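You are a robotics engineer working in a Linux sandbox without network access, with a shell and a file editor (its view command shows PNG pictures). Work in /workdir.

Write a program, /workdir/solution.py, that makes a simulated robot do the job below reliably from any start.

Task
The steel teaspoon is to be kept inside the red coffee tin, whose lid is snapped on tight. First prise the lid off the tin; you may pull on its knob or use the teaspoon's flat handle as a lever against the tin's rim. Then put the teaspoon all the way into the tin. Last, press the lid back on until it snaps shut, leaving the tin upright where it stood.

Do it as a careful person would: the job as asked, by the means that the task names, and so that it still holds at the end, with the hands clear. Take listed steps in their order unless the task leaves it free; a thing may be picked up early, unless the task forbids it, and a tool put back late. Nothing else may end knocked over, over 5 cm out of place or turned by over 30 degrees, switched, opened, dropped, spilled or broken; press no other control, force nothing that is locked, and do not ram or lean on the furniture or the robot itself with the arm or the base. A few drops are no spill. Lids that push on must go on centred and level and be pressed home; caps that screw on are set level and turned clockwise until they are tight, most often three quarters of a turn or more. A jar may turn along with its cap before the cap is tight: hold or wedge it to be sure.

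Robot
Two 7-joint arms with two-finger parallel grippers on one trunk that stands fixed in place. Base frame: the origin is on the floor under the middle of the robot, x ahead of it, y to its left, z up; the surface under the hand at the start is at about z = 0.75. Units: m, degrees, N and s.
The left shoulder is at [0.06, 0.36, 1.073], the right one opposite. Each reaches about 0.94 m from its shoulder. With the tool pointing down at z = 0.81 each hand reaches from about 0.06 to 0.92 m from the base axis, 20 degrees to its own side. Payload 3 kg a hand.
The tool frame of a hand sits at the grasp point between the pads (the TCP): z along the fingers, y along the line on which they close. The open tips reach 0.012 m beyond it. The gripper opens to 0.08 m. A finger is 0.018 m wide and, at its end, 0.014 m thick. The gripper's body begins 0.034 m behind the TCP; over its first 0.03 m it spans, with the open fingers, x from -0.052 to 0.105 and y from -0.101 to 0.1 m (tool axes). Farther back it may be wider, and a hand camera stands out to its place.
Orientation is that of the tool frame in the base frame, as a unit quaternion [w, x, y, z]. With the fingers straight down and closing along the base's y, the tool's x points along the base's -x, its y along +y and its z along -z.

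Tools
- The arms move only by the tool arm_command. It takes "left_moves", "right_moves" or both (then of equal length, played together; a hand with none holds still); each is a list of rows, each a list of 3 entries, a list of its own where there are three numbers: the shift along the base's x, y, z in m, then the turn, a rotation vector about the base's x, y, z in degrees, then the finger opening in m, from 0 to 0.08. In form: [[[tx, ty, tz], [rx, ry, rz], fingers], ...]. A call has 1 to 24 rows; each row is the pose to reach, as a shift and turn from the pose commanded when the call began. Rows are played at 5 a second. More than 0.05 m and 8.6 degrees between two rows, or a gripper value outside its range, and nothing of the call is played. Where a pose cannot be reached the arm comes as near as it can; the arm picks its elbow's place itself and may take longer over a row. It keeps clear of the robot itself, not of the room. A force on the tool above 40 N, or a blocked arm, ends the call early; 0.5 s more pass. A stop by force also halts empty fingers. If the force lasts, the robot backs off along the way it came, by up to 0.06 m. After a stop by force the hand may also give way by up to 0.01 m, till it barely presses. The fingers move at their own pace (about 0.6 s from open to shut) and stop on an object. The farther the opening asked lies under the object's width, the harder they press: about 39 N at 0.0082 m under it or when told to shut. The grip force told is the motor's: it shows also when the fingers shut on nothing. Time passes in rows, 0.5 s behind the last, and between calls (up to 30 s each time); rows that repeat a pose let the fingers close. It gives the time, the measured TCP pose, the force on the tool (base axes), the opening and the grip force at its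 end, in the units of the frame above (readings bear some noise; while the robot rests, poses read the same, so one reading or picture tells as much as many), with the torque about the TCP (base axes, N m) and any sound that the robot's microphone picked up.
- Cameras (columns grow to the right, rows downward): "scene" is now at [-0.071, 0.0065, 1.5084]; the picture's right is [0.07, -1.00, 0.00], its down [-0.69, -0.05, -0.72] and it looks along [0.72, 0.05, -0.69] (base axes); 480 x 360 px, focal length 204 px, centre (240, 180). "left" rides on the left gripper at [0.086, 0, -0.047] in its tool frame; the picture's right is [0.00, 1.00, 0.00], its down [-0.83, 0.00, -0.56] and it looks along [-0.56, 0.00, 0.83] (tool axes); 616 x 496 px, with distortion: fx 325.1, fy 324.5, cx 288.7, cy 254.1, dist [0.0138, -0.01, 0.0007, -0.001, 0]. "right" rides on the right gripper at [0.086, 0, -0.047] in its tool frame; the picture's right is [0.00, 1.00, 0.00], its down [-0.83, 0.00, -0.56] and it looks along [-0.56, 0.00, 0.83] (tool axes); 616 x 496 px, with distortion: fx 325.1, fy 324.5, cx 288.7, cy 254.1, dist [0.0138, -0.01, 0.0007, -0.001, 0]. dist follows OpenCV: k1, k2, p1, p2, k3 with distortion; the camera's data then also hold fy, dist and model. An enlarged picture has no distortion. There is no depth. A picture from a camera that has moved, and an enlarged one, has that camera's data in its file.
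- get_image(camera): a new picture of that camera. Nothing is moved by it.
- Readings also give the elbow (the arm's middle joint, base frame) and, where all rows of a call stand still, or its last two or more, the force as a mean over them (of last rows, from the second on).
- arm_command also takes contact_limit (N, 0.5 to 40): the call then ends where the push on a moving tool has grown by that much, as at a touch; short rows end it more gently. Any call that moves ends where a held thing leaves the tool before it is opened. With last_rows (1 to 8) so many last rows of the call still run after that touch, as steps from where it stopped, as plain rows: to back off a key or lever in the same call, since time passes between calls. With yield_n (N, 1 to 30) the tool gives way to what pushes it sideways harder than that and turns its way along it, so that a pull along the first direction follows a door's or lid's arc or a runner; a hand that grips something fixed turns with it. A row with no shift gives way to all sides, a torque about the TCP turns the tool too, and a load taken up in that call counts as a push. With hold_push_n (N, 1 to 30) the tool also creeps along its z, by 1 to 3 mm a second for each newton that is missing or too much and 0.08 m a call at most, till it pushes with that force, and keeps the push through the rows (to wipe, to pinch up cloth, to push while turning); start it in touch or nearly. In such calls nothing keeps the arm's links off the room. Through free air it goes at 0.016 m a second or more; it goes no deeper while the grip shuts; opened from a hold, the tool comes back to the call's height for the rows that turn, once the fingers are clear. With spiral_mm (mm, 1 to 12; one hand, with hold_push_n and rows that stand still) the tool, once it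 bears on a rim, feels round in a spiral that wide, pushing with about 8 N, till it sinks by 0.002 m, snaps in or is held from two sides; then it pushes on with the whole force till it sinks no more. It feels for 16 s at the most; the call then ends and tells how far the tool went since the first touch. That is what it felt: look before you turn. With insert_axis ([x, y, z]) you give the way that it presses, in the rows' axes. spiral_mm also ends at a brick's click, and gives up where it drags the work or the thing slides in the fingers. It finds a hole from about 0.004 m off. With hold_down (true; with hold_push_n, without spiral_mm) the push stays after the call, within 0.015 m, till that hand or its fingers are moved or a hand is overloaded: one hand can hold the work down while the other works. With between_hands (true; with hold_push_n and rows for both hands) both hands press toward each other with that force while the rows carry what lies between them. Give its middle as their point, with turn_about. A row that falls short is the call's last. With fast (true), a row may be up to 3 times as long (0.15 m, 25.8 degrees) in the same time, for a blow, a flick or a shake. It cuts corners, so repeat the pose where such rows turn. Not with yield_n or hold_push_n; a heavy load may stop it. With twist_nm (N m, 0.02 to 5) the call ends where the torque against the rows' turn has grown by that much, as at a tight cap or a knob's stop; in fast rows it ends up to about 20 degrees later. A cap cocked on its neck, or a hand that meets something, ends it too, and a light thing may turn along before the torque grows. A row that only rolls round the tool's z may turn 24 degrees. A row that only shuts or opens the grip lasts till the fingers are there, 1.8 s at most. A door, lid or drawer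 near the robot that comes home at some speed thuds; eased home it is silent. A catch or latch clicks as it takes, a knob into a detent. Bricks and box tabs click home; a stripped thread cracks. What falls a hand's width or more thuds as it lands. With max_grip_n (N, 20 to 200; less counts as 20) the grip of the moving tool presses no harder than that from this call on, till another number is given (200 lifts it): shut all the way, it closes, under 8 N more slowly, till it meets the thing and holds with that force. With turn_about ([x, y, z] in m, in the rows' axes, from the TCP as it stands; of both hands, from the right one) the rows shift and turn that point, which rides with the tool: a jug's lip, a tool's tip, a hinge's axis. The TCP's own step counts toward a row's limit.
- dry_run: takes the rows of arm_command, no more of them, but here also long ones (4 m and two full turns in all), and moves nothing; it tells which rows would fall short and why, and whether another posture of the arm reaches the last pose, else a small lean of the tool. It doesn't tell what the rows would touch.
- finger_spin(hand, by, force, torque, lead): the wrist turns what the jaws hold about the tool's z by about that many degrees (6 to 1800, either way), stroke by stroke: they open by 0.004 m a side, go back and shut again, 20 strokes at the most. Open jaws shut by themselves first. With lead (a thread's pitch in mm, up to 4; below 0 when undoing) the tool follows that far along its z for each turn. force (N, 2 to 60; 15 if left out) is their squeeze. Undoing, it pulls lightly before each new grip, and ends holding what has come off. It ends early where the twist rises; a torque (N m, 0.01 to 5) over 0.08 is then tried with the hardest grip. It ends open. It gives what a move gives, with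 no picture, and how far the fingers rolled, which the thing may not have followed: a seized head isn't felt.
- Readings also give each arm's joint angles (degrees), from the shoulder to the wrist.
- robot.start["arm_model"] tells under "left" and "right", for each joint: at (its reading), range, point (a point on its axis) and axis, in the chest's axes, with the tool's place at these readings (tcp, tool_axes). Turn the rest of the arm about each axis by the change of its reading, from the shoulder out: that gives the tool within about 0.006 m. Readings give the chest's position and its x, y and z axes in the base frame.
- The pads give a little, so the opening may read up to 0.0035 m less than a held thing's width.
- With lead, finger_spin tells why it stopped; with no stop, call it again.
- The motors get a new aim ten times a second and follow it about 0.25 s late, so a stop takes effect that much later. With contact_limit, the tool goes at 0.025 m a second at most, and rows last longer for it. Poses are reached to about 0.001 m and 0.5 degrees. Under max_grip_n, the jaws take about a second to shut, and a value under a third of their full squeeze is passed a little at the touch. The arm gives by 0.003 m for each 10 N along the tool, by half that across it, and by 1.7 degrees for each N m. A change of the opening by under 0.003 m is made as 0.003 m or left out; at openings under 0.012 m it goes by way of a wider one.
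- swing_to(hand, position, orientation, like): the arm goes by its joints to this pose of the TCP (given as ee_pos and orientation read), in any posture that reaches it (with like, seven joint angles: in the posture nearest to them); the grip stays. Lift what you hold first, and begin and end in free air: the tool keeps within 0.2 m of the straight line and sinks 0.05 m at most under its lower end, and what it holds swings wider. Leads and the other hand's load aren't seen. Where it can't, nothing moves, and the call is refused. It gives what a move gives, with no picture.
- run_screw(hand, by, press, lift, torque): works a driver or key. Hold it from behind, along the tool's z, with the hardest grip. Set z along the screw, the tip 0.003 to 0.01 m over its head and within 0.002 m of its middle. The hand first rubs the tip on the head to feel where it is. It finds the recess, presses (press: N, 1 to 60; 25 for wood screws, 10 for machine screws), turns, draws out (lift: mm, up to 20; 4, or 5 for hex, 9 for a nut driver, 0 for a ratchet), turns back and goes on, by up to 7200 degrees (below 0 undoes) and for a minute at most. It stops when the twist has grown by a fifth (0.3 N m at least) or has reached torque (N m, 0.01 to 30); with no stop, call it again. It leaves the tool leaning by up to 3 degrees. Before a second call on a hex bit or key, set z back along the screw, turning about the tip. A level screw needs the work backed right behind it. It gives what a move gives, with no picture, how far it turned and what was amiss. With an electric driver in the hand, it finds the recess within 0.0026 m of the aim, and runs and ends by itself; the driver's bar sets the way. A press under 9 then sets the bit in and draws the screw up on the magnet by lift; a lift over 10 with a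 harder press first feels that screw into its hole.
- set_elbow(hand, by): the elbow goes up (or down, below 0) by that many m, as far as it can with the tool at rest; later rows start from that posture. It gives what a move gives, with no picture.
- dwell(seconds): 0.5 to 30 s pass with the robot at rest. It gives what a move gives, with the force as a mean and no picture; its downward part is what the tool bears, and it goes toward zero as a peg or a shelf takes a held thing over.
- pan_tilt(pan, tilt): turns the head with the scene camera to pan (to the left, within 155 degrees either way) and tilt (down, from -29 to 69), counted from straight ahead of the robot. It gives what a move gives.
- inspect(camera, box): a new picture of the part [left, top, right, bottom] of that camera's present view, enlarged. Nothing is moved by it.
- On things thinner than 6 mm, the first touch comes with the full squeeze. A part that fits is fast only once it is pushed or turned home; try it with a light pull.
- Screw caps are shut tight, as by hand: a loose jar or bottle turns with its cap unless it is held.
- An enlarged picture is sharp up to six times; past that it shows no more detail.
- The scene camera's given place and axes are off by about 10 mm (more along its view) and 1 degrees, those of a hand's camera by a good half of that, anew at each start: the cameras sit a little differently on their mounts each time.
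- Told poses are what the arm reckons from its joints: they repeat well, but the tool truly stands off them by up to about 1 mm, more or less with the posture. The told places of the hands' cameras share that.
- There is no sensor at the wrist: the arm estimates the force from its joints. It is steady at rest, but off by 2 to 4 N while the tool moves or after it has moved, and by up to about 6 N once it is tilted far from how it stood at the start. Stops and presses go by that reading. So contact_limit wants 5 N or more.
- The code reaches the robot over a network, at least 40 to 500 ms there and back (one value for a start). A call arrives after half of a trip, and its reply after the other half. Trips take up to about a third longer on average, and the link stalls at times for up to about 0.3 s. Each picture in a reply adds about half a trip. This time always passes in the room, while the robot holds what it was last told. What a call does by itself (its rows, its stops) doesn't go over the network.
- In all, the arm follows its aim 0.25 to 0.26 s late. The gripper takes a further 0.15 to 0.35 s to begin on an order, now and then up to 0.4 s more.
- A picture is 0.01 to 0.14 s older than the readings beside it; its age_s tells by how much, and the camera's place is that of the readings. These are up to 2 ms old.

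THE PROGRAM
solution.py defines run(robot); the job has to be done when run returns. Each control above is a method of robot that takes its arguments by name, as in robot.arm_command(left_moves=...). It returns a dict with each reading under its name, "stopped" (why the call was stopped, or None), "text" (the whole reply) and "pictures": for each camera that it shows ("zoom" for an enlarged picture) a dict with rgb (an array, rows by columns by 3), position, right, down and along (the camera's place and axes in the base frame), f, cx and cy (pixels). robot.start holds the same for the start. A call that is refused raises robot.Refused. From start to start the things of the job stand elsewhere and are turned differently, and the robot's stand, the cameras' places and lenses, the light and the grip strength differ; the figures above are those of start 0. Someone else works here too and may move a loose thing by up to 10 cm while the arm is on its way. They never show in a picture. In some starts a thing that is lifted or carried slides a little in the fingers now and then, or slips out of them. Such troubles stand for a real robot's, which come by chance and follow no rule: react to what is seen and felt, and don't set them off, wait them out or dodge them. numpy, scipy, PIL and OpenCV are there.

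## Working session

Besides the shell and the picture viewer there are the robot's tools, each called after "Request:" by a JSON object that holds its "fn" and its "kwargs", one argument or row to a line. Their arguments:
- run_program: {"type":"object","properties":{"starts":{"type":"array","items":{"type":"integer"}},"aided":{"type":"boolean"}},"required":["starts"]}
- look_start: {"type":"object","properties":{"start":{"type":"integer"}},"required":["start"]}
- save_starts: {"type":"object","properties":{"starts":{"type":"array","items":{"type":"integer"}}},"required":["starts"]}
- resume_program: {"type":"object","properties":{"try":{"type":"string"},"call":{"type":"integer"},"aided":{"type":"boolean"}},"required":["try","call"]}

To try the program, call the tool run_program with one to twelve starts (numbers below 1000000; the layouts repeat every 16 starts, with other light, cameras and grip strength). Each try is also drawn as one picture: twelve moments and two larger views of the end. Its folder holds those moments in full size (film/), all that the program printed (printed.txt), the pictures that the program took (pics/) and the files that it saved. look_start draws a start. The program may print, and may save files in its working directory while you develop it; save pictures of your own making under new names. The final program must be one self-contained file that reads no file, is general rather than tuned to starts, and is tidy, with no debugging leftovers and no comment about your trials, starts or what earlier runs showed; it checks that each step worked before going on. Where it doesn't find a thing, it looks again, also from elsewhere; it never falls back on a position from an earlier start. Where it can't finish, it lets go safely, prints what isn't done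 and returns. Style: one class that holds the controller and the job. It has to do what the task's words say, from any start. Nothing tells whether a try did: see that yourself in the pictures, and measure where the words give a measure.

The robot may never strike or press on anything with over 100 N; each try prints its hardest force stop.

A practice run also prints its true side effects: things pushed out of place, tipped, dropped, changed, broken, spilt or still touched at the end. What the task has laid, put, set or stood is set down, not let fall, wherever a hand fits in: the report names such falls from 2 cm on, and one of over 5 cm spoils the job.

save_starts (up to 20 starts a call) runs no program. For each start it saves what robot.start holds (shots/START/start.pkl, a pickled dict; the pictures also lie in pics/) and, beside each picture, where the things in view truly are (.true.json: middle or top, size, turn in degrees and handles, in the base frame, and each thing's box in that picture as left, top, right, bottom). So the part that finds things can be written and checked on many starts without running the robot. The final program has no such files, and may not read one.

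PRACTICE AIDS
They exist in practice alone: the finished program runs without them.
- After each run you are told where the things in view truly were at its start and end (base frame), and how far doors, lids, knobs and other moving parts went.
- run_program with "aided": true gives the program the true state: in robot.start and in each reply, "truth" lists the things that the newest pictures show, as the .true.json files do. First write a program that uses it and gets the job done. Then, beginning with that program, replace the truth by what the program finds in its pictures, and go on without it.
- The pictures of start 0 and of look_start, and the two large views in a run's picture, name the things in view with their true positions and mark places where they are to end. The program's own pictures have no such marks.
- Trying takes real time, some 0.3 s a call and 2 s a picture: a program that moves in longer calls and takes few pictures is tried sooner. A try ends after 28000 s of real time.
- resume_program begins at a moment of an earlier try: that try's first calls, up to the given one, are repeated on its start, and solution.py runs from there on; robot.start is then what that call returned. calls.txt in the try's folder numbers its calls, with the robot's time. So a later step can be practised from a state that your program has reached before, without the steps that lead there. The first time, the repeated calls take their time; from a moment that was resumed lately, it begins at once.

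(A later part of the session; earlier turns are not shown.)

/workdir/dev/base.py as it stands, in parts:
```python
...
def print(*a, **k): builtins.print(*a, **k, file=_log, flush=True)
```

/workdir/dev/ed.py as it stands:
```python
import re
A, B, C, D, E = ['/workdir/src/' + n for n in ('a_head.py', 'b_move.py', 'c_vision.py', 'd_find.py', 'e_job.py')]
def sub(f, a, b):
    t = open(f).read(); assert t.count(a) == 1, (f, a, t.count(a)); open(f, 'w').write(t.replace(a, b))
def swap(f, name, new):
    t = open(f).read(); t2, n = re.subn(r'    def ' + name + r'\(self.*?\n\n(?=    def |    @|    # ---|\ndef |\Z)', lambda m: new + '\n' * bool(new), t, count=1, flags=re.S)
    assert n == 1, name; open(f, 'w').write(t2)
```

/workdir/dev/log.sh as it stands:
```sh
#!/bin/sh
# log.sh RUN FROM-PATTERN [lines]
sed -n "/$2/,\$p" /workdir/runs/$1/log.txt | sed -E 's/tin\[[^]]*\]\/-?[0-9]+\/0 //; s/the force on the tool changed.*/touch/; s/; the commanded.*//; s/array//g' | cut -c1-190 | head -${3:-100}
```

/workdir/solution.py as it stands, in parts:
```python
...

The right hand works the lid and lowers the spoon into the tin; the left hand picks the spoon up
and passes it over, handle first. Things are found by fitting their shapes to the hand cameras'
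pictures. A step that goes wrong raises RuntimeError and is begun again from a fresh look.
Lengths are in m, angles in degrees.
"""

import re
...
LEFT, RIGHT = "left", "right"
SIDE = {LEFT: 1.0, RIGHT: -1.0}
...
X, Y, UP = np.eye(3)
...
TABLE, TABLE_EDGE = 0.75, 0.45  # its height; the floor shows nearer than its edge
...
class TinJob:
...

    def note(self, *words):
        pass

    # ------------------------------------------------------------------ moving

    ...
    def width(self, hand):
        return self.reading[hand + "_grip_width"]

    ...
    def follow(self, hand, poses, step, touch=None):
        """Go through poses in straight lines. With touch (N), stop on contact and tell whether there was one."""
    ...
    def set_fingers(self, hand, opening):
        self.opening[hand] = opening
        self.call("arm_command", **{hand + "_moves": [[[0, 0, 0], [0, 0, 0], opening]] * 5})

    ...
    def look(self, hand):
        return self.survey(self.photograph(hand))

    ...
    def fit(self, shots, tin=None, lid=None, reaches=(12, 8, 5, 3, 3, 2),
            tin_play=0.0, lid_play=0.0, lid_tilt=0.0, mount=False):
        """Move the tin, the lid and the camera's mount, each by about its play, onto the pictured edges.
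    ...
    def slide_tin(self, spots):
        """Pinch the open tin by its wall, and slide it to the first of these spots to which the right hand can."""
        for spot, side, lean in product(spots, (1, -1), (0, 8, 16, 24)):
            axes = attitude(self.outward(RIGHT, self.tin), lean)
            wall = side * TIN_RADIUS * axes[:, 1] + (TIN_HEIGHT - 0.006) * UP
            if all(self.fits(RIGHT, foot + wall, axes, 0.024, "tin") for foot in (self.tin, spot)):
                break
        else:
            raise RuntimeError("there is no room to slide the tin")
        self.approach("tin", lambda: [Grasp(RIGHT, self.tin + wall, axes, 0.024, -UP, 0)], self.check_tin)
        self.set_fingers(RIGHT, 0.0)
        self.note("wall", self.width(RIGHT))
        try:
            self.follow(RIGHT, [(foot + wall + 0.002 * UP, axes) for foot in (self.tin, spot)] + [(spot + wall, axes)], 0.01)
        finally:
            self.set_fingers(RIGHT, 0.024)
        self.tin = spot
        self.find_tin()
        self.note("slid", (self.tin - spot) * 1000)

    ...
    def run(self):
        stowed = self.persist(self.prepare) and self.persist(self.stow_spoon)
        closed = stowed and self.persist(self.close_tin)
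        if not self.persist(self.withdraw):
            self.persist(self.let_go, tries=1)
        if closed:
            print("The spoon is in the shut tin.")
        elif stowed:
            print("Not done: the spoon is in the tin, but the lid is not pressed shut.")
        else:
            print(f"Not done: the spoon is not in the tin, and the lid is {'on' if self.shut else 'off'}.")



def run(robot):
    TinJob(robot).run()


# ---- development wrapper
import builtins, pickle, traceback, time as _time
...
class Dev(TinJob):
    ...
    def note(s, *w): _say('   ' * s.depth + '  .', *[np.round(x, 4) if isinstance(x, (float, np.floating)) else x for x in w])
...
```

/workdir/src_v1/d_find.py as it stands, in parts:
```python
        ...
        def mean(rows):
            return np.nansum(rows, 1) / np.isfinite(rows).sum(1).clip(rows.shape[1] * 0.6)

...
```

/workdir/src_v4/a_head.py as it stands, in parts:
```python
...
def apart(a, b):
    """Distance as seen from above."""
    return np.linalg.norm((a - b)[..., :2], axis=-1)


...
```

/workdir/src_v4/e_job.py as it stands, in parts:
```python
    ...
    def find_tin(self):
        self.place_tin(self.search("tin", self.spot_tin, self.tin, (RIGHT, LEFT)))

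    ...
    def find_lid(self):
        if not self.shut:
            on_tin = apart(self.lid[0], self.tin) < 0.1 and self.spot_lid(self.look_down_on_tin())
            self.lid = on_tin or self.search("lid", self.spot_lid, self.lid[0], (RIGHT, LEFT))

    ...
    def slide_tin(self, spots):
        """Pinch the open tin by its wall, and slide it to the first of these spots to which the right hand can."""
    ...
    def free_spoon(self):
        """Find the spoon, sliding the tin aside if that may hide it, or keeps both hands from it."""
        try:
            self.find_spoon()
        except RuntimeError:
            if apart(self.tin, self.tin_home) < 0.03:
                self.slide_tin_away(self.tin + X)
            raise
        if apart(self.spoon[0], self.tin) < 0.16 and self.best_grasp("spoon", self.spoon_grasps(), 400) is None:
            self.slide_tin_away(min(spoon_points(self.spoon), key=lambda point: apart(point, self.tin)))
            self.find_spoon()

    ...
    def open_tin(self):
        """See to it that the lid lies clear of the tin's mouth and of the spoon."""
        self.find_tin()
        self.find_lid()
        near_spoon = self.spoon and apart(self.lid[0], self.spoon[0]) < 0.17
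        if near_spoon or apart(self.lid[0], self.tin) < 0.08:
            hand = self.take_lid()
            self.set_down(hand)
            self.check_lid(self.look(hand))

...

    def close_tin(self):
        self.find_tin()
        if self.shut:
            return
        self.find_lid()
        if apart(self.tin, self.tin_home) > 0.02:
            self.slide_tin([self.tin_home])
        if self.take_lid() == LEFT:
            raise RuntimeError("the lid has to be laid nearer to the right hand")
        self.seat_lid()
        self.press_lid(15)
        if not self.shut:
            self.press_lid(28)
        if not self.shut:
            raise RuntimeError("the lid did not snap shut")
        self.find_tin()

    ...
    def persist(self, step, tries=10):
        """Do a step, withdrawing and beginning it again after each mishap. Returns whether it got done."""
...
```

View /workdir/runs/035_start57/film.png

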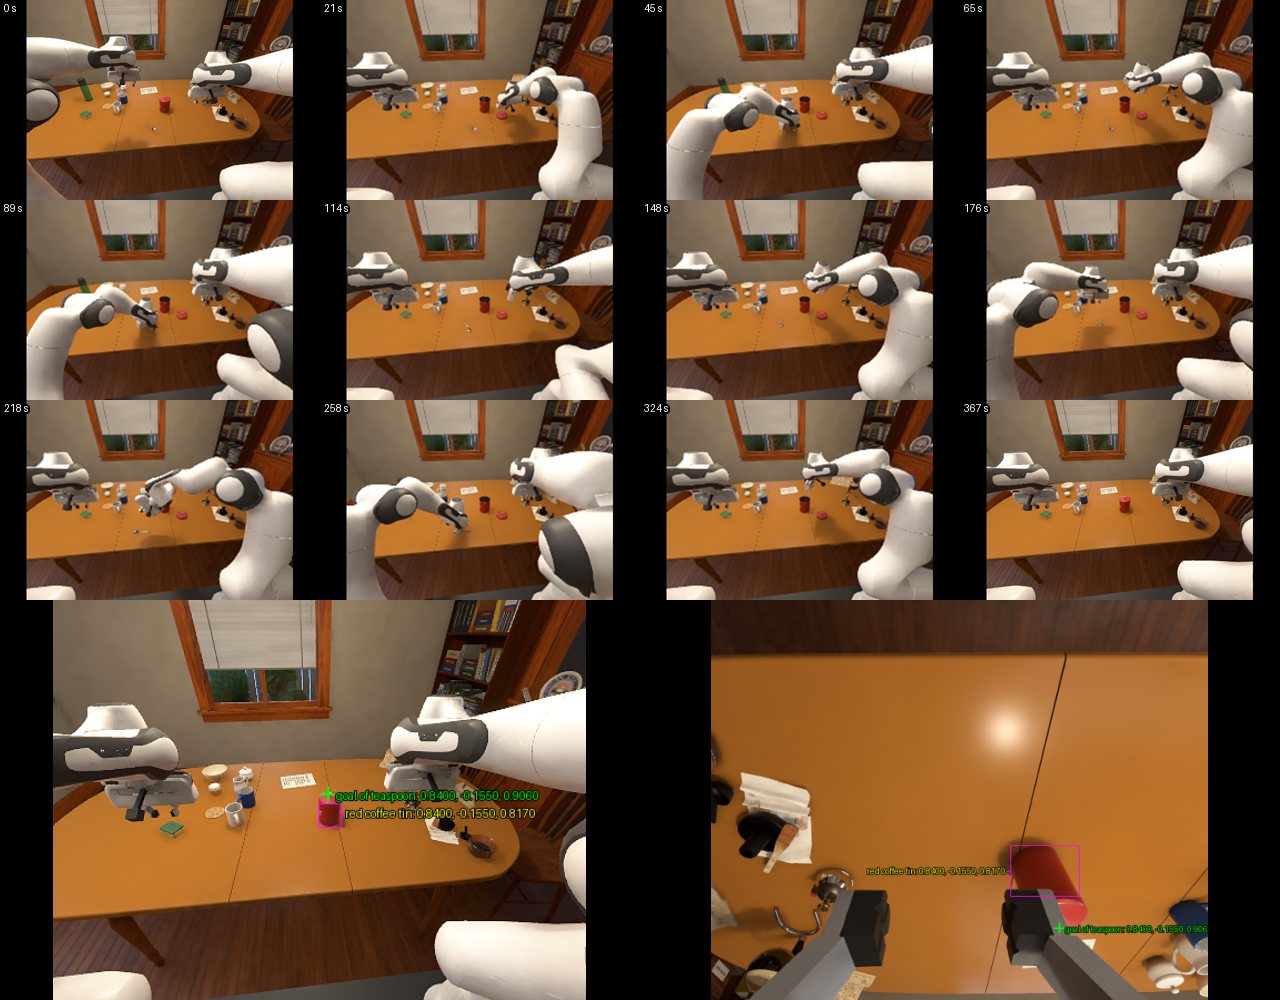

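```bash
cd /workdir; cat > mk.sh <<'E'
#!/bin/sh
cd /workdir
if [ $# -eq 0 ]; then
  cat src/*.py | python3 -c "
import re,sys
t=sys.stdin.read()
t=t.replace('    def note(self, *words):\n        pass\n\n','')
t=re.sub(r'(?m)^ *self\.note\(.*\n','',t)
sys.stdout.write(t)" > solution.py
else
  cat src/*.py > solution.py; for n in "$@"; do cat dev/$n.py >> solution.py; done
fi
python3 -m py_compile solution.py && wc -l solution.py
E
./mk.sh; awk 'length>120 {print FILENAME": "FNR": "length": "$0}' solution.py; python3 -m pyflakes solution.py 2>&1 | head; python3 -m pycodestyle --max-line-length=120 solution.py 2>&1 | head; grep -n "note" solution.py
python3 - <<'E'
import ast,re
t=open('/workdir/solution.py').read()
tree=ast.parse(t)
names=[]
for n in ast.walk(tree):
    if isinstance(n,(ast.FunctionDef,)): names.append(n.name)
for n in tree.body:
    if isinstance(n,ast.Assign):
        for x in ast.walk(n.targets[0]):
            if isinstance(x,ast.Name): names.append(x.id)
    if isinstance(n,(ast.Import,ast.ImportFrom)):
        names+= [a.asname or a.name for a in n.names]
names+=re.findall(r'self\.(\w+) =',t)
for n in sorted(set(names)):
    c=len(re.findall(r'\b'+n+r'\b',t))
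    if c<2: print('unused',n)
E
```

```text
1218 solution.py
solution.py: 69: 121: HAND_BOXES = [((-32, -104, -100), (32, 104, -34)), ((-52, -28, -80), (105, 28, -34)), ((-65, -65, -200), (65, 65, -100))]
solution.py: 588: 124:             contrast += np.nan_to_num((border - pad).clip(0, 0.6) - 0.7 * (pad - black).clip(0.3, 1), nan=-0.3).mean((1, 2))
solution.py: 660: 121:         best = max((self.fit([shot], self.tin, lid, lid_play=0.01, lid_tilt=10)[1] for lid in guesses), key=plausibility)
solution.py: 750: 125:         lookouts += [(hand, np.array([x, SIDE[hand] * y, TABLE])) for y, hand, x in product((0.07, 0.35), hands, (0.8, 0.5))]
solution.py: 901: 125:             self.follow(RIGHT, [(foot + wall + 0.002 * UP, axes) for foot in (self.tin, spot)] + [(spot + wall, axes)], 0.01)
python3.13: No module named pyflakes
python3.13: No module named pycodestyle
unused __init__
```

```bash
cd /workdir; for d in runs/035_* runs/030_*; do echo -n "$d "; grep -h "let go" $d/log.txt | tail -1 | tr -d '\n'; grep -h "shot" $d/log.txt | tail -1 | sed -E 's/.*(tin\[[^]]*\]).*(oon\[[^]]*\][^ ]*).*/ \1 \2/'; done; dev/log.sh 035_start49 lower_spoon 14
```

```text
runs/035_start49         . let go [-0.0002 -0.0002  0.0137] tin[0.849, -0.125, 0.817] oon[0.841, -0.135, 0.817]/52/73
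runs/035_start50         . let go [0.0006 0.0003 0.0047] tin[0.77, -0.003, 0.817] oon[0.761, -0.006, 0.814]/35/83
runs/035_start51         . let go [0.0003 0.0004 0.0059] tin[0.687, -0.034, 0.817] oon[0.687, -0.034, 0.807]/38/51
runs/035_start52         . let go [0.0002 0.0001 0.0018] tin[0.776, -0.119, 0.817] oon[0.766, -0.123, 0.816]/21/87
runs/035_start53         . let go [0.     0.0003 0.0047] tin[0.857, -0.034, 0.817] oon[0.851, -0.042, 0.815]/39/78
runs/035_start54         . let go [0.0004 0.0003 0.004 ] tin[0.821, -0.022, 0.817] oon[0.814, -0.028, 0.814]/37/81
runs/035_start56         . let go [ 0.     -0.0004  0.003 ] tin[0.795, -0.126, 0.817] oon[0.789, -0.128, 0.809]/18/132
runs/035_start57         . let go [ 0.0007 -0.0003  0.002 ] tin[0.84, -0.155, 0.817] oon[0.829, -0.153, 0.815]/35/99
runs/035_start58         . let go [0.001  0.0007 0.0018] tin[0.819, -0.147, 0.817] oon[0.812, -0.153, 0.814]/26/81
runs/035_start75         . let go [-0.     -0.      0.0065] tin[0.697, -0.052, 0.817] oon[0.696, -0.051, 0.807]/49/58
runs/035_start76         . let go [0.0004 0.0006 0.0033] tin[0.634, -0.173, 0.817] oon[0.634, -0.171, 0.806]/26/50
runs/035_start77         . let go [0.     0.0008 0.0092] tin[0.755, -0.028, 0.817] oon[0.741, -0.033, 0.817]/22/65
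runs/030_start16         . let go [0.0006 0.0003 0.0057] tin[0.844, -0.033, 0.817] oon[0.847, -0.037, 0.806]/40/52
runs/030_start32         . let go [0.0003 0.0002 0.005 ] tin[0.844, -0.033, 0.817] oon[0.837, -0.041, 0.814]/41/77
runs/030_start37  tin[0.857, -0.034, 0.817] oon[0.254, -0.373, 0.007]/74/18
runs/030_start39         . let go [-0.0003 -0.0002  0.0055] tin[0.674, -0.112, 0.817] oon[0.672, -0.109, 0.806]/37/50
runs/030_start40         . let go [ 0.0004 -0.0001 -0.0031] tin[0.795, -0.126, 0.817] oon[0.787, -0.128, 0.81]/17/130
runs/030_start41         . let go [ 0.0005 -0.0001  0.0044] tin[0.84, -0.155, 0.817] oon[0.83, -0.158, 0.815]/25/82
runs/030_start42         . let go [0.0009 0.     0.0057] tin[0.82, -0.147, 0.817] oon[0.821, -0.149, 0.806]/30/53
runs/030_start43         . let go [ 0.0005 -0.0004  0.0047] tin[0.697, -0.052, 0.817] oon[0.699, -0.054, 0.806]/46/50
runs/030_start44         . let go [ 0.0006 -0.      0.0017] tin[0.634, -0.173, 0.817] oon[0.623, -0.171, 0.815]/6/84
runs/030_start45         . let go [0.     0.0003 0.0052] tin[0.875, -0.11, 0.817] oon[0.868, -0.115, 0.814]/33/79
runs/030_start46         . let go [-0.0004 -0.      0.0038] tin[0.758, -0.005, 0.817] oon[0.751, -0.013, 0.815]/38/81
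runs/030_start47         . let go [ 0.0004  0.0001 -0.0014] tin[0.639, -0.115, 0.817] oon[0.633, -0.118, 0.81]/23/131
   lower_spoon t=122 #65
        . shot 19 right #68 [ 0.8088 -0.1383  1.0414] oon[0.82, -0.127, 0.977]/27/87 lid[0.72, -0.319, 0.772]/-161/0
        . tin still [ 0.8479 -0.1259  0.75  ] 0.9545
        . #71 stopped in row 7 (right hand): touch
        . let go [-0.0002 -0.0002  0.0137]
     . shot 20 right #80 [ 0.8016 -0.1392  0.9847] oon[0.84, -0.135, 0.817]/51/73 lid[0.72, -0.319, 0.772]/-161/0
     . in tin 0.1521
close_tin t=152 #80
   search t=152 #80 tin
        . shot 21 right #83 [ 0.7128 -0.1668  1.0896] oon[0.84, -0.135, 0.817]/51/73 lid[0.72, -0.319, 0.772]/-161/0
        . tin still [ 0.8492 -0.1268  0.75  ] 0.9571
   search t=159 #83 lid
        . shot 22 right #85 [ 0.6598 -0.3242  1.0905] oon[0.84, -0.135, 0.817]/51/73 lid[0.72, -0.319, 0.772]/-161/0
        . lid (([ 0.7203, -0.3212,  0.751 ]), ([-0.0095,  0.0022,  1.    ])) 0.8988
```

```bash
cd /workdir/dev; cat > e14.py <<'E'
from ed import *
sub(A, '''The right hand works the lid and lowers the spoon into the tin; the left hand picks the spoon up
and passes it over, handle first. Things are found by fitting their shapes to the hand cameras'
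pictures. A step that goes wrong raises RuntimeError and is begun again from a fresh look.
Lengths are in m, angles in degrees.
''', '''The right hand works the lid and lowers the spoon into the tin; the left hand picks the spoon up
and passes it over, handle first. If the spoon lies too close to the tin, the open tin is slid
aside and later back. Things are found by fitting their shapes to the hand cameras' pictures.
A step that goes wrong raises RuntimeError and is begun again from a fresh look.
Lengths are in m, angles in degrees.
''')
sub(A, '''HAND_BOXES = [((-32, -104, -100), (32, 104, -34)), ((-52, -28, -80), (105, 28, -34)), ((-65, -65, -200), (65, 65, -100))]
''', '''HAND_BOXES = [
    ((-32, -104, -100), (32, 104, -34)), ((-52, -28, -80), (105, 28, -34)), ((-65, -65, -200), (65, 65, -100))]
''')
sub(C, '''            contrast += np.nan_to_num((border - pad).clip(0, 0.6) - 0.7 * (pad - black).clip(0.3, 1), nan=-0.3).mean((1, 2))
''', '''            darkness = (border - pad).clip(0, 0.6) - 0.7 * (pad - black).clip(0.3, 1)
            contrast += np.nan_to_num(darkness, nan=-0.3).mean((1, 2))
''')
import glob
def anysub(a,b):
    fs=[f for f in (A,B,C,D,E) if a in open(f).read()]; assert len(fs)==1,(a,fs); sub(fs[0],a,b)
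anysub('''        best = max((self.fit([shot], self.tin, lid, lid_play=0.01, lid_tilt=10)[1] for lid in guesses), key=plausibility)
''', '''        fitted = [self.fit([shot], self.tin, lid, lid_play=0.01, lid_tilt=10)[1] for lid in guesses]
        best = max(fitted, key=plausibility)
''')
anysub('''        lookouts += [(hand, np.array([x, SIDE[hand] * y, TABLE])) for y, hand, x in product((0.07, 0.35), hands, (0.8, 0.5))]
''', '''        lookouts += [(hand, np.array([x, SIDE[hand] * y, TABLE]))
                     for y, hand, x in product((0.07, 0.35), hands, (0.8, 0.5))]
''')
anysub('''        self.set_fingers(RIGHT, 0.0)
        self.note("wall", self.width(RIGHT))
        try:
            self.follow(RIGHT, [(foot + wall + 0.002 * UP, axes) for foot in (self.tin, spot)] + [(spot + wall, axes)], 0.01)
''', '''        feet = self.tin + 0.002 * UP, spot + 0.002 * UP, spot
        self.set_fingers(RIGHT, 0.0)
        self.note("wall", self.width(RIGHT))
        try:
            self.follow(RIGHT, [(foot + wall, axes) for foot in feet], 0.01)
''')
anysub('''        if closed:
            print("The spoon is in the shut tin.")
''', '''        if closed:
            print("The spoon is in the shut tin.")
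''')
t=open(E).read(); t=t.replace('\n\n\n\ndef run(robot)','\n\n\ndef run(robot)'); open(E,'w').write(t)
E
python3 e14.py; cd ..; ./mk.sh; awk 'length>120' solution.py; tail -30 solution.py
```

```text
1223 solution.py
            self.release(hand, 0.05)
            self.rest(hand)

    def persist(self, step, tries=10):
        """Do a step, withdrawing and beginning it again after each mishap. Returns whether it got done."""
        for attempt in range(tries):
            try:
                if attempt:
                    self.withdraw(keep_spoon=True)
                step()
                return True
            except (RuntimeError, self.robot.Refused) as trouble:
                print(f"Mishap: {trouble}.")
        return False

    def run(self):
        stowed = self.persist(self.prepare) and self.persist(self.stow_spoon)
        closed = stowed and self.persist(self.close_tin)
        if not self.persist(self.withdraw):
            self.persist(self.let_go, tries=1)
        if closed:
            print("The spoon is in the shut tin.")
        elif stowed:
            print("Not done: the spoon is in the tin, but the lid is not pressed shut.")
        else:
            print(f"Not done: the spoon is not in the tin, and the lid is {'on' if self.shut else 'off'}.")


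def run(robot):
    TinJob(robot).run()
```

```bash
cd /workdir/dev; cat > e15.py <<'E'
from ed import *
sub(E, '''        self.find_lid()
        if apart(self.tin, self.tin_home) > 0.02:
            self.slide_tin([self.tin_home])
''', '''        self.find_lid()
''')
sub(E, '''    def close_tin(self):
''', '''    def tin_is_home(self):
        return apart(self.tin, self.tin_home) < 0.02

    def return_tin(self):
        if not self.tin_is_home():
            self.find_tin()
            self.slide_tin([self.tin_home])
        if not self.tin_is_home():
            raise RuntimeError("the tin is not back in its place")

    def close_tin(self):
''')
sub(E, '''            if apart(self.tin, self.tin_home) < 0.03:
''', '''            if self.tin_is_home():
''')
sub(E, '''        closed = stowed and self.persist(self.close_tin)
''', '''        if stowed:
            self.persist(self.return_tin, tries=4)
        closed = stowed and self.persist(self.close_tin)
''')
sub(E, '''        if closed:
            print("The spoon is in the shut tin.")
''', '''        if closed and self.tin_is_home():
            print("The spoon is in the shut tin.")
        elif closed:
            print("Not done: the spoon is in the shut tin, but the tin is not where it stood.")
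''')
E
python3 e15.py; cd ..; ./mk.sh wrap beside
```

```text
1322 solution.py
```

Request:
{"fn": "run_program", "kwargs": {
  "starts": [59,60,62,78,71,55],
  "aided": true
}}

```text
start 59: the program ran to its end; ended at 250 s after 154 calls; force stops 0; side effects: none; picture: runs/036_start59/film.png
truly, at the start (base frame, m): red coffee tin middle [0.697, -0.052, 0.817], turned -151.0 degrees; teaspoon middle [0.508, 0.042, 0.757], turned 123.0 degrees; coffee tin lid middle [0.697, -0.052, 0.893], turned -151.0 degrees; mug middle [0.8, 0.35, 0.797], turned -160.0 degrees
truly, at the end (base frame, m): red coffee tin middle [0.698, -0.048, 0.817], turned -153.0 degrees; teaspoon middle [0.696, -0.045, 0.806], turned 31.0 degrees; coffee tin lid middle [0.698, -0.048, 0.893], turned -136.0 degrees
truly, parts that move: gas knob turns from 0 (shut) to 120 (open) degrees: 0 at the start, 0 to 0 on the way, 0 at the end; igniter button slides from 0 (shut) to 4 (open) mm: -0 at the start, -0 to -0 on the way, -0 at the end
Mishap: staged drop.
The spoon is in the shut tin.
t=250 calls=154 shots=39 cpu=13

start 60: the program ran to its end; ended at 663 s after 381 calls; force stops 0; side effects: teaspoon on the floor; coffee tin was pushed out of place; picture: runs/036_start60/film.png
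truly, at the start (base frame, m): red coffee tin middle [0.634, -0.173, 0.817], turned 24.0 degrees; teaspoon middle [0.559, 0.148, 0.757], turned -34.0 degrees; coffee tin lid middle [0.634, -0.173, 0.893], turned 24.0 degrees
truly, at the end (base frame, m): red coffee tin middle [0.58, -0.257, 0.817], turned 23.0 degrees; teaspoon middle [0.338, -0.13, 0.008], turned -128.0 degrees; coffee tin lid middle [0.6, -0.379, 0.772], turned 24.0 degrees
truly, parts that move: igniter button slides from 0 (shut) to 4 (open) mm: -0 at the start, -0 to -0 on the way, -0 at the end; gas knob turns from 0 (shut) to 120 (open) degrees: 0 at the start, 0 to 0 on the way, 0 at the end
Mishap: the spoon slipped out of the left hand.
Mishap: the spoon is nowhere to be seen.
Mishap: the spoon is nowhere to be seen.
Mishap: the spoon is nowhere to be seen.
Mishap: the spoon is nowhere to be seen.
Mishap: the spoon is nowhere to be seen.
Mishap: the spoon is nowhere to be seen.
Mishap: the spoon is nowhere to be seen.
Mishap: the spoon is nowhere to be seen.
Mishap: the spoon is nowhere to be seen.
Not done: the spoon is not in the tin, and the lid is off.
t=663 calls=381 shots=132 cpu=38

start 62: the program ran to its end; ended at 300 s after 169 calls; force stops 0; side effects: none; picture: runs/036_start62/film.png
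truly, at the start (base frame, m): red coffee tin middle [0.758, -0.005, 0.817], turned 66.0 degrees; teaspoon middle [0.698, 0.17, 0.757], turned 142.0 degrees; coffee tin lid middle [0.758, -0.005, 0.893], turned 66.0 degrees; mug middle [0.85, 0.35, 0.797], turned -160.0 degrees
truly, at the end (base frame, m): red coffee tin middle [0.758, -0.002, 0.817], turned 69.0 degrees; teaspoon middle [0.753, 0.001, 0.807], turned 52.0 degrees
truly, parts that move: gas knob turns from 0 (shut) to 120 (open) degrees: 0 at the start, 0 to 0 on the way, 0 at the end; igniter button slides from 0 (shut) to 4 (open) mm: -0 at the start, -0 to -0 on the way, -0 at the end
Mishap: staged drop.
The spoon is in the shut tin.
t=300 calls=169 shots=43 cpu=13

start 78: the program ran to its end; ended at 243 s after 144 calls; force stops 0; side effects: none; picture: runs/036_start78/film.png
truly, at the start (base frame, m): red coffee tin middle [0.758, -0.005, 0.817], turned 66.0 degrees; teaspoon middle [0.698, 0.17, 0.757], turned 142.0 degrees; coffee tin lid middle [0.758, -0.005, 0.893], turned 66.0 degrees
truly, at the end (base frame, m): red coffee tin middle [0.76, -0.002, 0.817], turned 67.0 degrees; teaspoon middle [0.76, 0.0, 0.806], turned -7.0 degrees
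truly, parts that move: gas knob turns from 0 (shut) to 120 (open) degrees: 0 at the start, 0 to 0 on the way, 0 at the end
Mishap: staged drop.
The spoon is in the shut tin.
t=243 calls=144 shots=36 cpu=11

start 71: the program ran to its end; ended at 291 s after 154 calls; force stops 0; side effects: none; picture: runs/036_start71/film.png
truly, at the start (base frame, m): red coffee tin middle [0.674, -0.112, 0.817], turned -147.0 degrees; teaspoon middle [0.652, 0.106, 0.757], turned 109.0 degrees; coffee tin lid middle [0.674, -0.112, 0.893], turned -147.0 degrees
truly, at the end (base frame, m): red coffee tin middle [0.682, -0.109, 0.817], turned -147.0 degrees; teaspoon middle [0.683, -0.113, 0.807], turned 9.0 degrees; coffee tin lid middle [0.682, -0.109, 0.892], turned -120.0 degrees
truly, parts that move: gas knob turns from 0 (shut) to 120 (open) degrees: 0 at the start, 0 to 0 on the way, 0 at the end; igniter button slides from 0 (shut) to 4 (open) mm: -0 at the start, -0 to -0 on the way, -0 at the end
Mishap: staged drop.
Mishap: the left hand did not get the spoon.
The spoon is in the shut tin.
t=291 calls=154 shots=39 cpu=14

start 55: the program ran to its end; ended at 284 s after 168 calls; force stops 0; side effects: none; picture: runs/036_start55/film.png
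truly, at the start (base frame, m): red coffee tin middle [0.674, -0.112, 0.817], turned -147.0 degrees; teaspoon middle [0.652, 0.106, 0.757], turned 109.0 degrees; coffee tin lid middle [0.674, -0.112, 0.893], turned -147.0 degrees
truly, at the end (base frame, m): red coffee tin middle [0.675, -0.108, 0.817], turned -146.0 degrees; teaspoon middle [0.672, -0.106, 0.804], turned 13.0 degrees; coffee tin lid middle [0.675, -0.108, 0.892], turned -125.0 degrees
truly, parts that move: gas knob turns from 0 (shut) to 120 (open) degrees: 0 at the start, 0 to 0 on the way, 0 at the end; igniter button slides from 0 (shut) to 4 (open) mm: -0 at the start, -0 to -0 on the way, -0 at the end
Mishap: the spoon slipped out of the left hand.
Mishap: staged drop.
The spoon is in the shut tin.
t=283 calls=168 shots=42 cpu=13
```

```bash
cd /workdir; dev/log.sh 036_start60 take_spoon 45; cat runs/036_start60/calls.txt | sed -n 28,48p | cut -c1-250
```

```text
   take_spoon t=26 #19
      search t=26 #19 spoon
           . shot 10 left #23 [0.5048 0.1731 1.0904] oon[0.559, 0.148, 0.757]/-34/0 lid[0.6, -0.379, 0.772]/24/0
           . spoon 0.9995 [  0.561    0.1483 -35.       1.    ]
      approach t=32 #23 spoon
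           . shot 11 left #27 [0.5597 0.1486 0.8376] oon[0.559, 0.148, 0.757]/-34/0 lid[0.6, -0.379, 0.772]/24/0
           . spoon 0.9974 [  0.561    0.1483 -34.       1.    ]
           . shot 12 left #30 [0.5614 0.1484 0.7635] oon[0.559, 0.148, 0.757]/-34/0 lid[0.6, -0.379, 0.772]/24/0
           . still 0.0
      grip t=45 #30 left spoon 0.0006 0.019999999999999997
        . width 0.0048
     . #33 stopped in row 5 (left hand): the held thing left the tool
     . !!! the spoon slipped out of the left hand ('left', ([0.5613, 0.1487, 0.8961]), 0.0) ('right', ([ 0.4801, -0.3602,  1.1219]), 0.0396)
withdraw t=50 #33
     . #34 heard: thud
stow_spoon t=57 #36
   open_tin t=57 #36
      search t=57 #36 tin
           . shot 13 right #38 [ 0.5772 -0.1915  1.0902] oon[0.338, -0.13, 0.008]/-128/176 lid[0.6, -0.379, 0.772]/24/0
           . tin still [ 0.6339 -0.1726  0.75  ] 0.9221
      search t=59 #38 lid
           . shot 14 right #40 [ 0.5401 -0.3791  1.0898] oon[0.338, -0.13, 0.008]/-128/176 lid[0.6, -0.379, 0.772]/24/0
           . lid (([ 0.5985, -0.3785,  0.7513]), ([-0.0013, -0.012 ,  0.9999])) 0.9025
     . shot 15 right #44 [ 0.588  -0.1874  0.9849] oon[0.338, -0.13, 0.008]/-128/176 lid[0.6, -0.379, 0.772]/24/0
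     . in tin 0.0
   take_spoon t=69 #44
      search t=69 #44 spoon
           . shot 16 left #48 [0.5058 0.173  1.09  ] oon[0.338, -0.13, 0.008]/-128/176 lid[0.6, -0.379, 0.772]/24/0
           . spoon 0.3679 [   1.091     0.4131 -146.5       1.    ]
           . shot 17 left #50 [0.6929 0.1114 1.0902] oon[0.338, -0.13, 0.008]/-128/176 lid[0.6, -0.379, 0.772]/24/0
           . spoon 0.4743 [   1.0882    0.4525 -162.5       1.    ]
           . shot 18 left #52 [0.4507 0.1027 1.0898] oon[0.338, -0.13, 0.008]/-128/176 lid[0.6, -0.379, 0.772]/24/0
           . spoon 0.2326 [  0.4584  -0.3939 -77.       1.    ]
           . shot 19 right #55 [ 0.6931 -0.1125  1.0905] oon[0.338, -0.13, 0.008]/-128/176 lid[0.6, -0.379, 0.772]/24/0
           . spoon 0.2205 [   0.9111    0.4692 -110.       -1.    ]
           . shot 20 right #57 [ 0.45   -0.1027  1.0908] oon[0.338, -0.13, 0.008]/-128/176 lid[0.6, -0.379, 0.772]/24/0
           . spoon 0.1706 [ 0.4313  0.178  17.      1.    ]
           . shot 21 left #60 [0.7394 0.3521 1.0909] oon[0.338, -0.13, 0.008]/-128/176 lid[0.6, -0.379, 0.772]/24/0
           . spoon 0.4444 [   1.1082    0.402  -160.       -1.    ]
           . shot 22 left #62 [0.4407 0.351  1.0888] oon[0.338, -0.13, 0.008]/-128/176 lid[0.6, -0.379, 0.772]/24/0
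           . spoon 0.5019 [ 0.3991  0.6178 -9.      1.    ]
           . shot 23 right #65 [ 0.7389 -0.3519  1.0908] oon[0.338, -0.13, 0.008]/-128/176 lid[0.6, -0.379, 0.772]/24/0
           . spoon 0.4328 [  0.809   -0.6139 -38.5     -1.    ]
           . shot 24 right #67 [ 0.4412 -0.3508  1.0888] oon[0.338, -0.13, 0.008]/-128/176 lid[0.6, -0.379, 0.772]/24/0
           . spoon 0.4352 [  0.7838  -0.531  -25.      -1.    ]
28 42.9 s arm_command
29 44.8 s arm_command
30 44.9 s get_image
31 47.2 s arm_command
32 48.2 s arm_command
33 49.7 s arm_command
34 50.9 s arm_command
35 55.4 s arm_command
36 57.4 s arm_command
37 59.0 s arm_command
38 59.0 s get_image
39 60.7 s arm_command
40 60.8 s get_image
41 65.8 s arm_command
42 68.4 s arm_command
43 69.2 s arm_command
44 69.2 s get_image
45 73.9 s arm_command
46 76.3 s arm_command
47 78.6 s arm_command
48 78.7 s get_image
```

```bash
cd /workdir; cat dev/t18.py 2>/dev/null || cat t18.py; ls dev
```

```text
import glob,re,numpy as np
for f in sorted(glob.glob('/workdir/runs/0*/log.txt')):
    L=open(f).read().split('\n')
    for i,l in enumerate(L):
        m=re.search(r'!!! the (\w+) slipped out of the (\w+) hand',l)
        if not m: continue
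        p=re.search(r"'%s', (?:array)?\(\[([^\]]*)\]"%m[2],l)
        if not p: continue
        p=np.array([float(x) for x in p[1].split(',')])
        key='oon' if m[1]=='spoon' else 'lid'
        ctx=[x.strip().split()[0] for x in L[max(0,i-12):i] if ' t=' in x and not x.strip().startswith(('grip','.'))]
        for l2 in L[i+1:i+40]:
            q=re.search(key+r'\[([^\]]*)\]/(-?\d+)/(\d+)',l2)
            if q and 'shot' in l2:
                e=np.array([float(x) for x in q[1].split(',')])
                print(f.split('/')[-2],m[1],m[2],ctx[-1:],p.round(3),e,'d=%.3f'%np.hypot(*(e-p)[:2]),'tilt',q[3]);break
askew.py
base.py
beside.py
c1.py
c2.py
c3.py
c4.py
c5.py
dry.py
e1.py
e10.py
e11.py
e12.py
e13.py
e14.py
e15.py
e2.py
e3.py
e4.py
e5.py
e6.py
e7.py
e8.py
e9.py
ed.py
empty.py
invert.py
kin.py
log.sh
mont.py
mounts.pkl
off.py
resume.py
stuck.py
t1.py
t10.py
t11.py
t12.py
t13.py
t14.py
t15.py
t16.py
t17.py
t18.py
t19.py
t2.py
t20.py
t21.py
t22.py
t3.py
t4.py
t5.py
t6.py
t7.py
t8.py
t9.py
vis0.py
wrap.py
```

```bash
cd /workdir; python3 dev/t18.py | cut -c1-170
```

```text
012_start20 spoon left ['approach'] [0.59  0.088 0.812] [0.583 0.053 0.757] d=0.036 tilt 5
013_start16 spoon left ['pass_spoon'] [0.806 0.193 0.891] [0.845 0.166 0.757] d=0.048 tilt 0
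013_start23 lid right ['search'] [ 0.584 -0.076  1.091] [ 0.561 -0.019  1.063] d=0.061 tilt 48
014_start16 lid right ['approach'] [ 0.517 -0.     1.04 ] [0.494 0.069 0.773] d=0.073 tilt 149
014_start26 spoon left ['pass_spoon'] [0.558 0.043 0.98 ] [0.555 0.045 0.757] d=0.004 tilt 0
014_start26 lid left ['set_down'] [5.680e-01 1.000e-03 1.009e+00] [0.565 0.052 0.772] d=0.051 tilt 0
014_start30 spoon left ['pass_spoon'] [0.699 0.17  0.98 ] [0.684 0.056 0.758] d=0.115 tilt 176
020_start30 spoon right ['lower_spoon'] [0.581 0.05  1.042] [0.534 0.237 0.757] d=0.193 tilt 0
021_start25 spoon left ['pass_spoon'] [0.601 0.053 0.836] [0.632 0.028 0.757] d=0.040 tilt 18
021_start28 lid right ['seat_lid'] [ 0.6   -0.38   0.924] [ 0.594 -0.367  0.772] d=0.015 tilt 0
021_start29 spoon left ['pass_spoon'] [0.605 0.089 0.838] [0.607 0.022 0.758] d=0.067 tilt 176
021_start34 spoon left ['pass_spoon'] [0.624 0.124 0.826] [0.633 0.109 0.757] d=0.017 tilt 18
021_start38 lid right ['set_down'] [ 0.7   -0.22   0.805] [ 0.709 -0.205  0.772] d=0.018 tilt 0
021_start38 spoon left ['pass_spoon'] [0.58  0.1   0.851] [0.545 0.051 0.758] d=0.060 tilt 176
021_start38 spoon left ['approach'] [0.547 0.049 0.813] [0.548 0.046 0.758] d=0.003 tilt 176
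030_start16 spoon left ['approach'] [0.807 0.192 0.814] [0.814 0.187 0.757] d=0.009 tilt 0
030_start16 spoon right ['lower_spoon'] [0.58  0.047 1.041] [0.547 0.005 0.757] d=0.053 tilt 18
030_start37 spoon left ['pass_spoon'] [0.472 0.074 0.814] [ 0.254 -0.373  0.007] d=0.498 tilt 18
030_start39 spoon left ['approach'] [0.654 0.104 0.812] [0.661 0.095 0.757] d=0.011 tilt 13
030_start44 spoon left ['approach'] [0.559 0.151 0.812] [0.55  0.16  0.757] d=0.013 tilt 13
030_start44 spoon right ['lower_spoon'] [0.579 0.051 1.041] [0.488 0.317 0.758] d=0.281 tilt 176
030_start44 spoon left ['pass_spoon'] [0.59  0.101 0.844] [0.595 0.061 0.758] d=0.040 tilt 176
030_start45 spoon right ['lower_spoon'] [ 0.664 -0.011  1.042] [0.743 0.064 0.757] d=0.109 tilt 13
030_start45 spoon left ['pass_spoon'] [0.587 0.092 0.836] [0.613 0.087 0.757] d=0.027 tilt 5
030_start45 lid right ['seat_lid'] [ 0.64  -0.222  0.955] [ 0.641 -0.232  0.772] d=0.010 tilt 0
030_start47 spoon left ['pass_spoon'] [0.538 0.08  0.894] [ 0.537 -0.061  0.757] d=0.141 tilt 13
030_start47 lid right ['seat_lid'] [ 0.542 -0.322  0.955] [ 0.536 -0.314  0.772] d=0.010 tilt 0
031_start39 spoon left ['set_down'] [ 0.557 -0.122  0.885] [ 0.59  -0.093  0.757] d=0.044 tilt 5
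031_start39 spoon left ['set_down'] [0.59  0.111 0.832] [0.62  0.046 0.757] d=0.071 tilt 5
031_start39 spoon left ['set_down'] [0.58  0.099 0.834] [0.588 0.092 0.757] d=0.010 tilt 18
032_start43 spoon left ['approach'] [0.506 0.043 0.882] [0.525 0.017 0.757] d=0.032 tilt 13
032_start45 spoon left ['approach'] [0.633 0.074 0.899] [0.67  0.116 0.758] d=0.056 tilt 176
032_start45 spoon left ['approach'] [0.688 0.105 0.98 ] [0.722 0.133 0.758] d=0.044 tilt 176
032_start46 spoon right ['lower_spoon'] [0.581 0.05  1.041] [0.704 0.349 0.757] d=0.323 tilt 13
032_start46 lid right ['seat_lid'] [ 0.639 -0.2    0.835] [ 0.634 -0.191  0.772] d=0.010 tilt 0
032_start47 spoon left ['pass_spoon'] [0.58 0.1  0.85] [0.574 0.091 0.757] d=0.010 tilt 13
033_start45 spoon left ['approach'] [0.674 0.162 0.917] [0.676 0.276 0.757] d=0.114 tilt 5
033_start55 spoon left ['pass_spoon'] [ 0.608 -0.07   0.822] [ 0.605 -0.077  0.757] d=0.008 tilt 18
033_start55 spoon right ['pass_spoon'] [0.581 0.051 0.885] [0.655 0.198 0.757] d=0.165 tilt 18
033_start60 spoon left ['set_down'] [0.619 0.101 0.833] [0.585 0.063 0.757] d=0.051 tilt 0
033_start60 spoon left ['approach'] [0.586 0.065 0.947] [ 0.525 -0.004  0.757] d=0.092 tilt 0
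033_start60 spoon left ['approach'] [0.581 0.101 0.778] [0.574 0.097 0.757] d=0.008 tilt 13
033_start60 spoon right ['set_down'] [ 0.572 -0.269  0.878] [ 0.564 -0.217  0.757] d=0.053 tilt 18
033_start60 spoon left ['pass_spoon'] [0.569 0.091 0.816] [0.586 0.079 0.757] d=0.021 tilt 18
033_start61 spoon left ['set_down'] [0.565 0.054 0.836] [0.659 0.054 0.757] d=0.094 tilt 13
033_start61 lid right ['seat_lid'] [ 0.639 -0.221  0.951] [ 0.625 -0.2    0.772] d=0.025 tilt 0
034_start43 lid left ['set_down'] [0.494 0.248 1.065] [0.682 0.216 0.772] d=0.191 tilt 0
034_start43 lid left ['set_down'] [0.48  0.36  1.124] [0.584 0.374 0.773] d=0.105 tilt 149
034_start44 lid right ['seat_lid'] [ 0.701 -0.021  0.927] [ 0.698 -0.017  0.772] d=0.005 tilt 0
034_start45 lid right ['approach'] [ 0.695 -0.215  0.895] [ 0.699 -0.22   0.773] d=0.006 tilt 164
034_start45 lid right ['seat_lid'] [ 0.542 -0.12   0.956] [ 0.549 -0.127  0.772] d=0.010 tilt 0
035_start49 spoon left ['pass_spoon'] [0.579 0.047 0.836] [ 0.579 -0.004  0.757] d=0.051 tilt 13
035_start57 lid right ['set_down'] [ 0.734 -0.335  0.842] [ 0.737 -0.31   0.772] d=0.025 tilt 0
035_start57 spoon left ['pass_spoon'] [0.616 0.021 0.797] [0.628 0.011 0.757] d=0.016 tilt 13
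035_start57 spoon left ['pass_spoon'] [0.629 0.011 0.779] [0.637 0.023 0.758] d=0.014 tilt 176
035_start57 spoon right ['pass_spoon'] [0.58  0.051 0.884] [0.58  0.068 0.755] d=0.017 tilt 155
035_start58 spoon left ['pass_spoon'] [0.573 0.077 0.826] [0.53  0.066 0.757] d=0.044 tilt 18
035_start58 spoon left ['pass_spoon'] [0.542 0.073 0.8  ] [0.528 0.068 0.757] d=0.015 tilt 5
036_start55 spoon left ['approach'] [0.654 0.103 0.947] [0.691 0.078 0.758] d=0.045 tilt 176
036_start60 spoon left ['approach'] [0.561 0.149 0.896] [ 0.338 -0.13   0.008] d=0.357 tilt 176
```

```bash
cd /workdir; ./mk.sh wrap; df -h /workdir | tail -1; du -sh runs
```

```text
1308 solution.py
/dev/vda        252G  4.8G   77G   6% /
3.3G	runs
```

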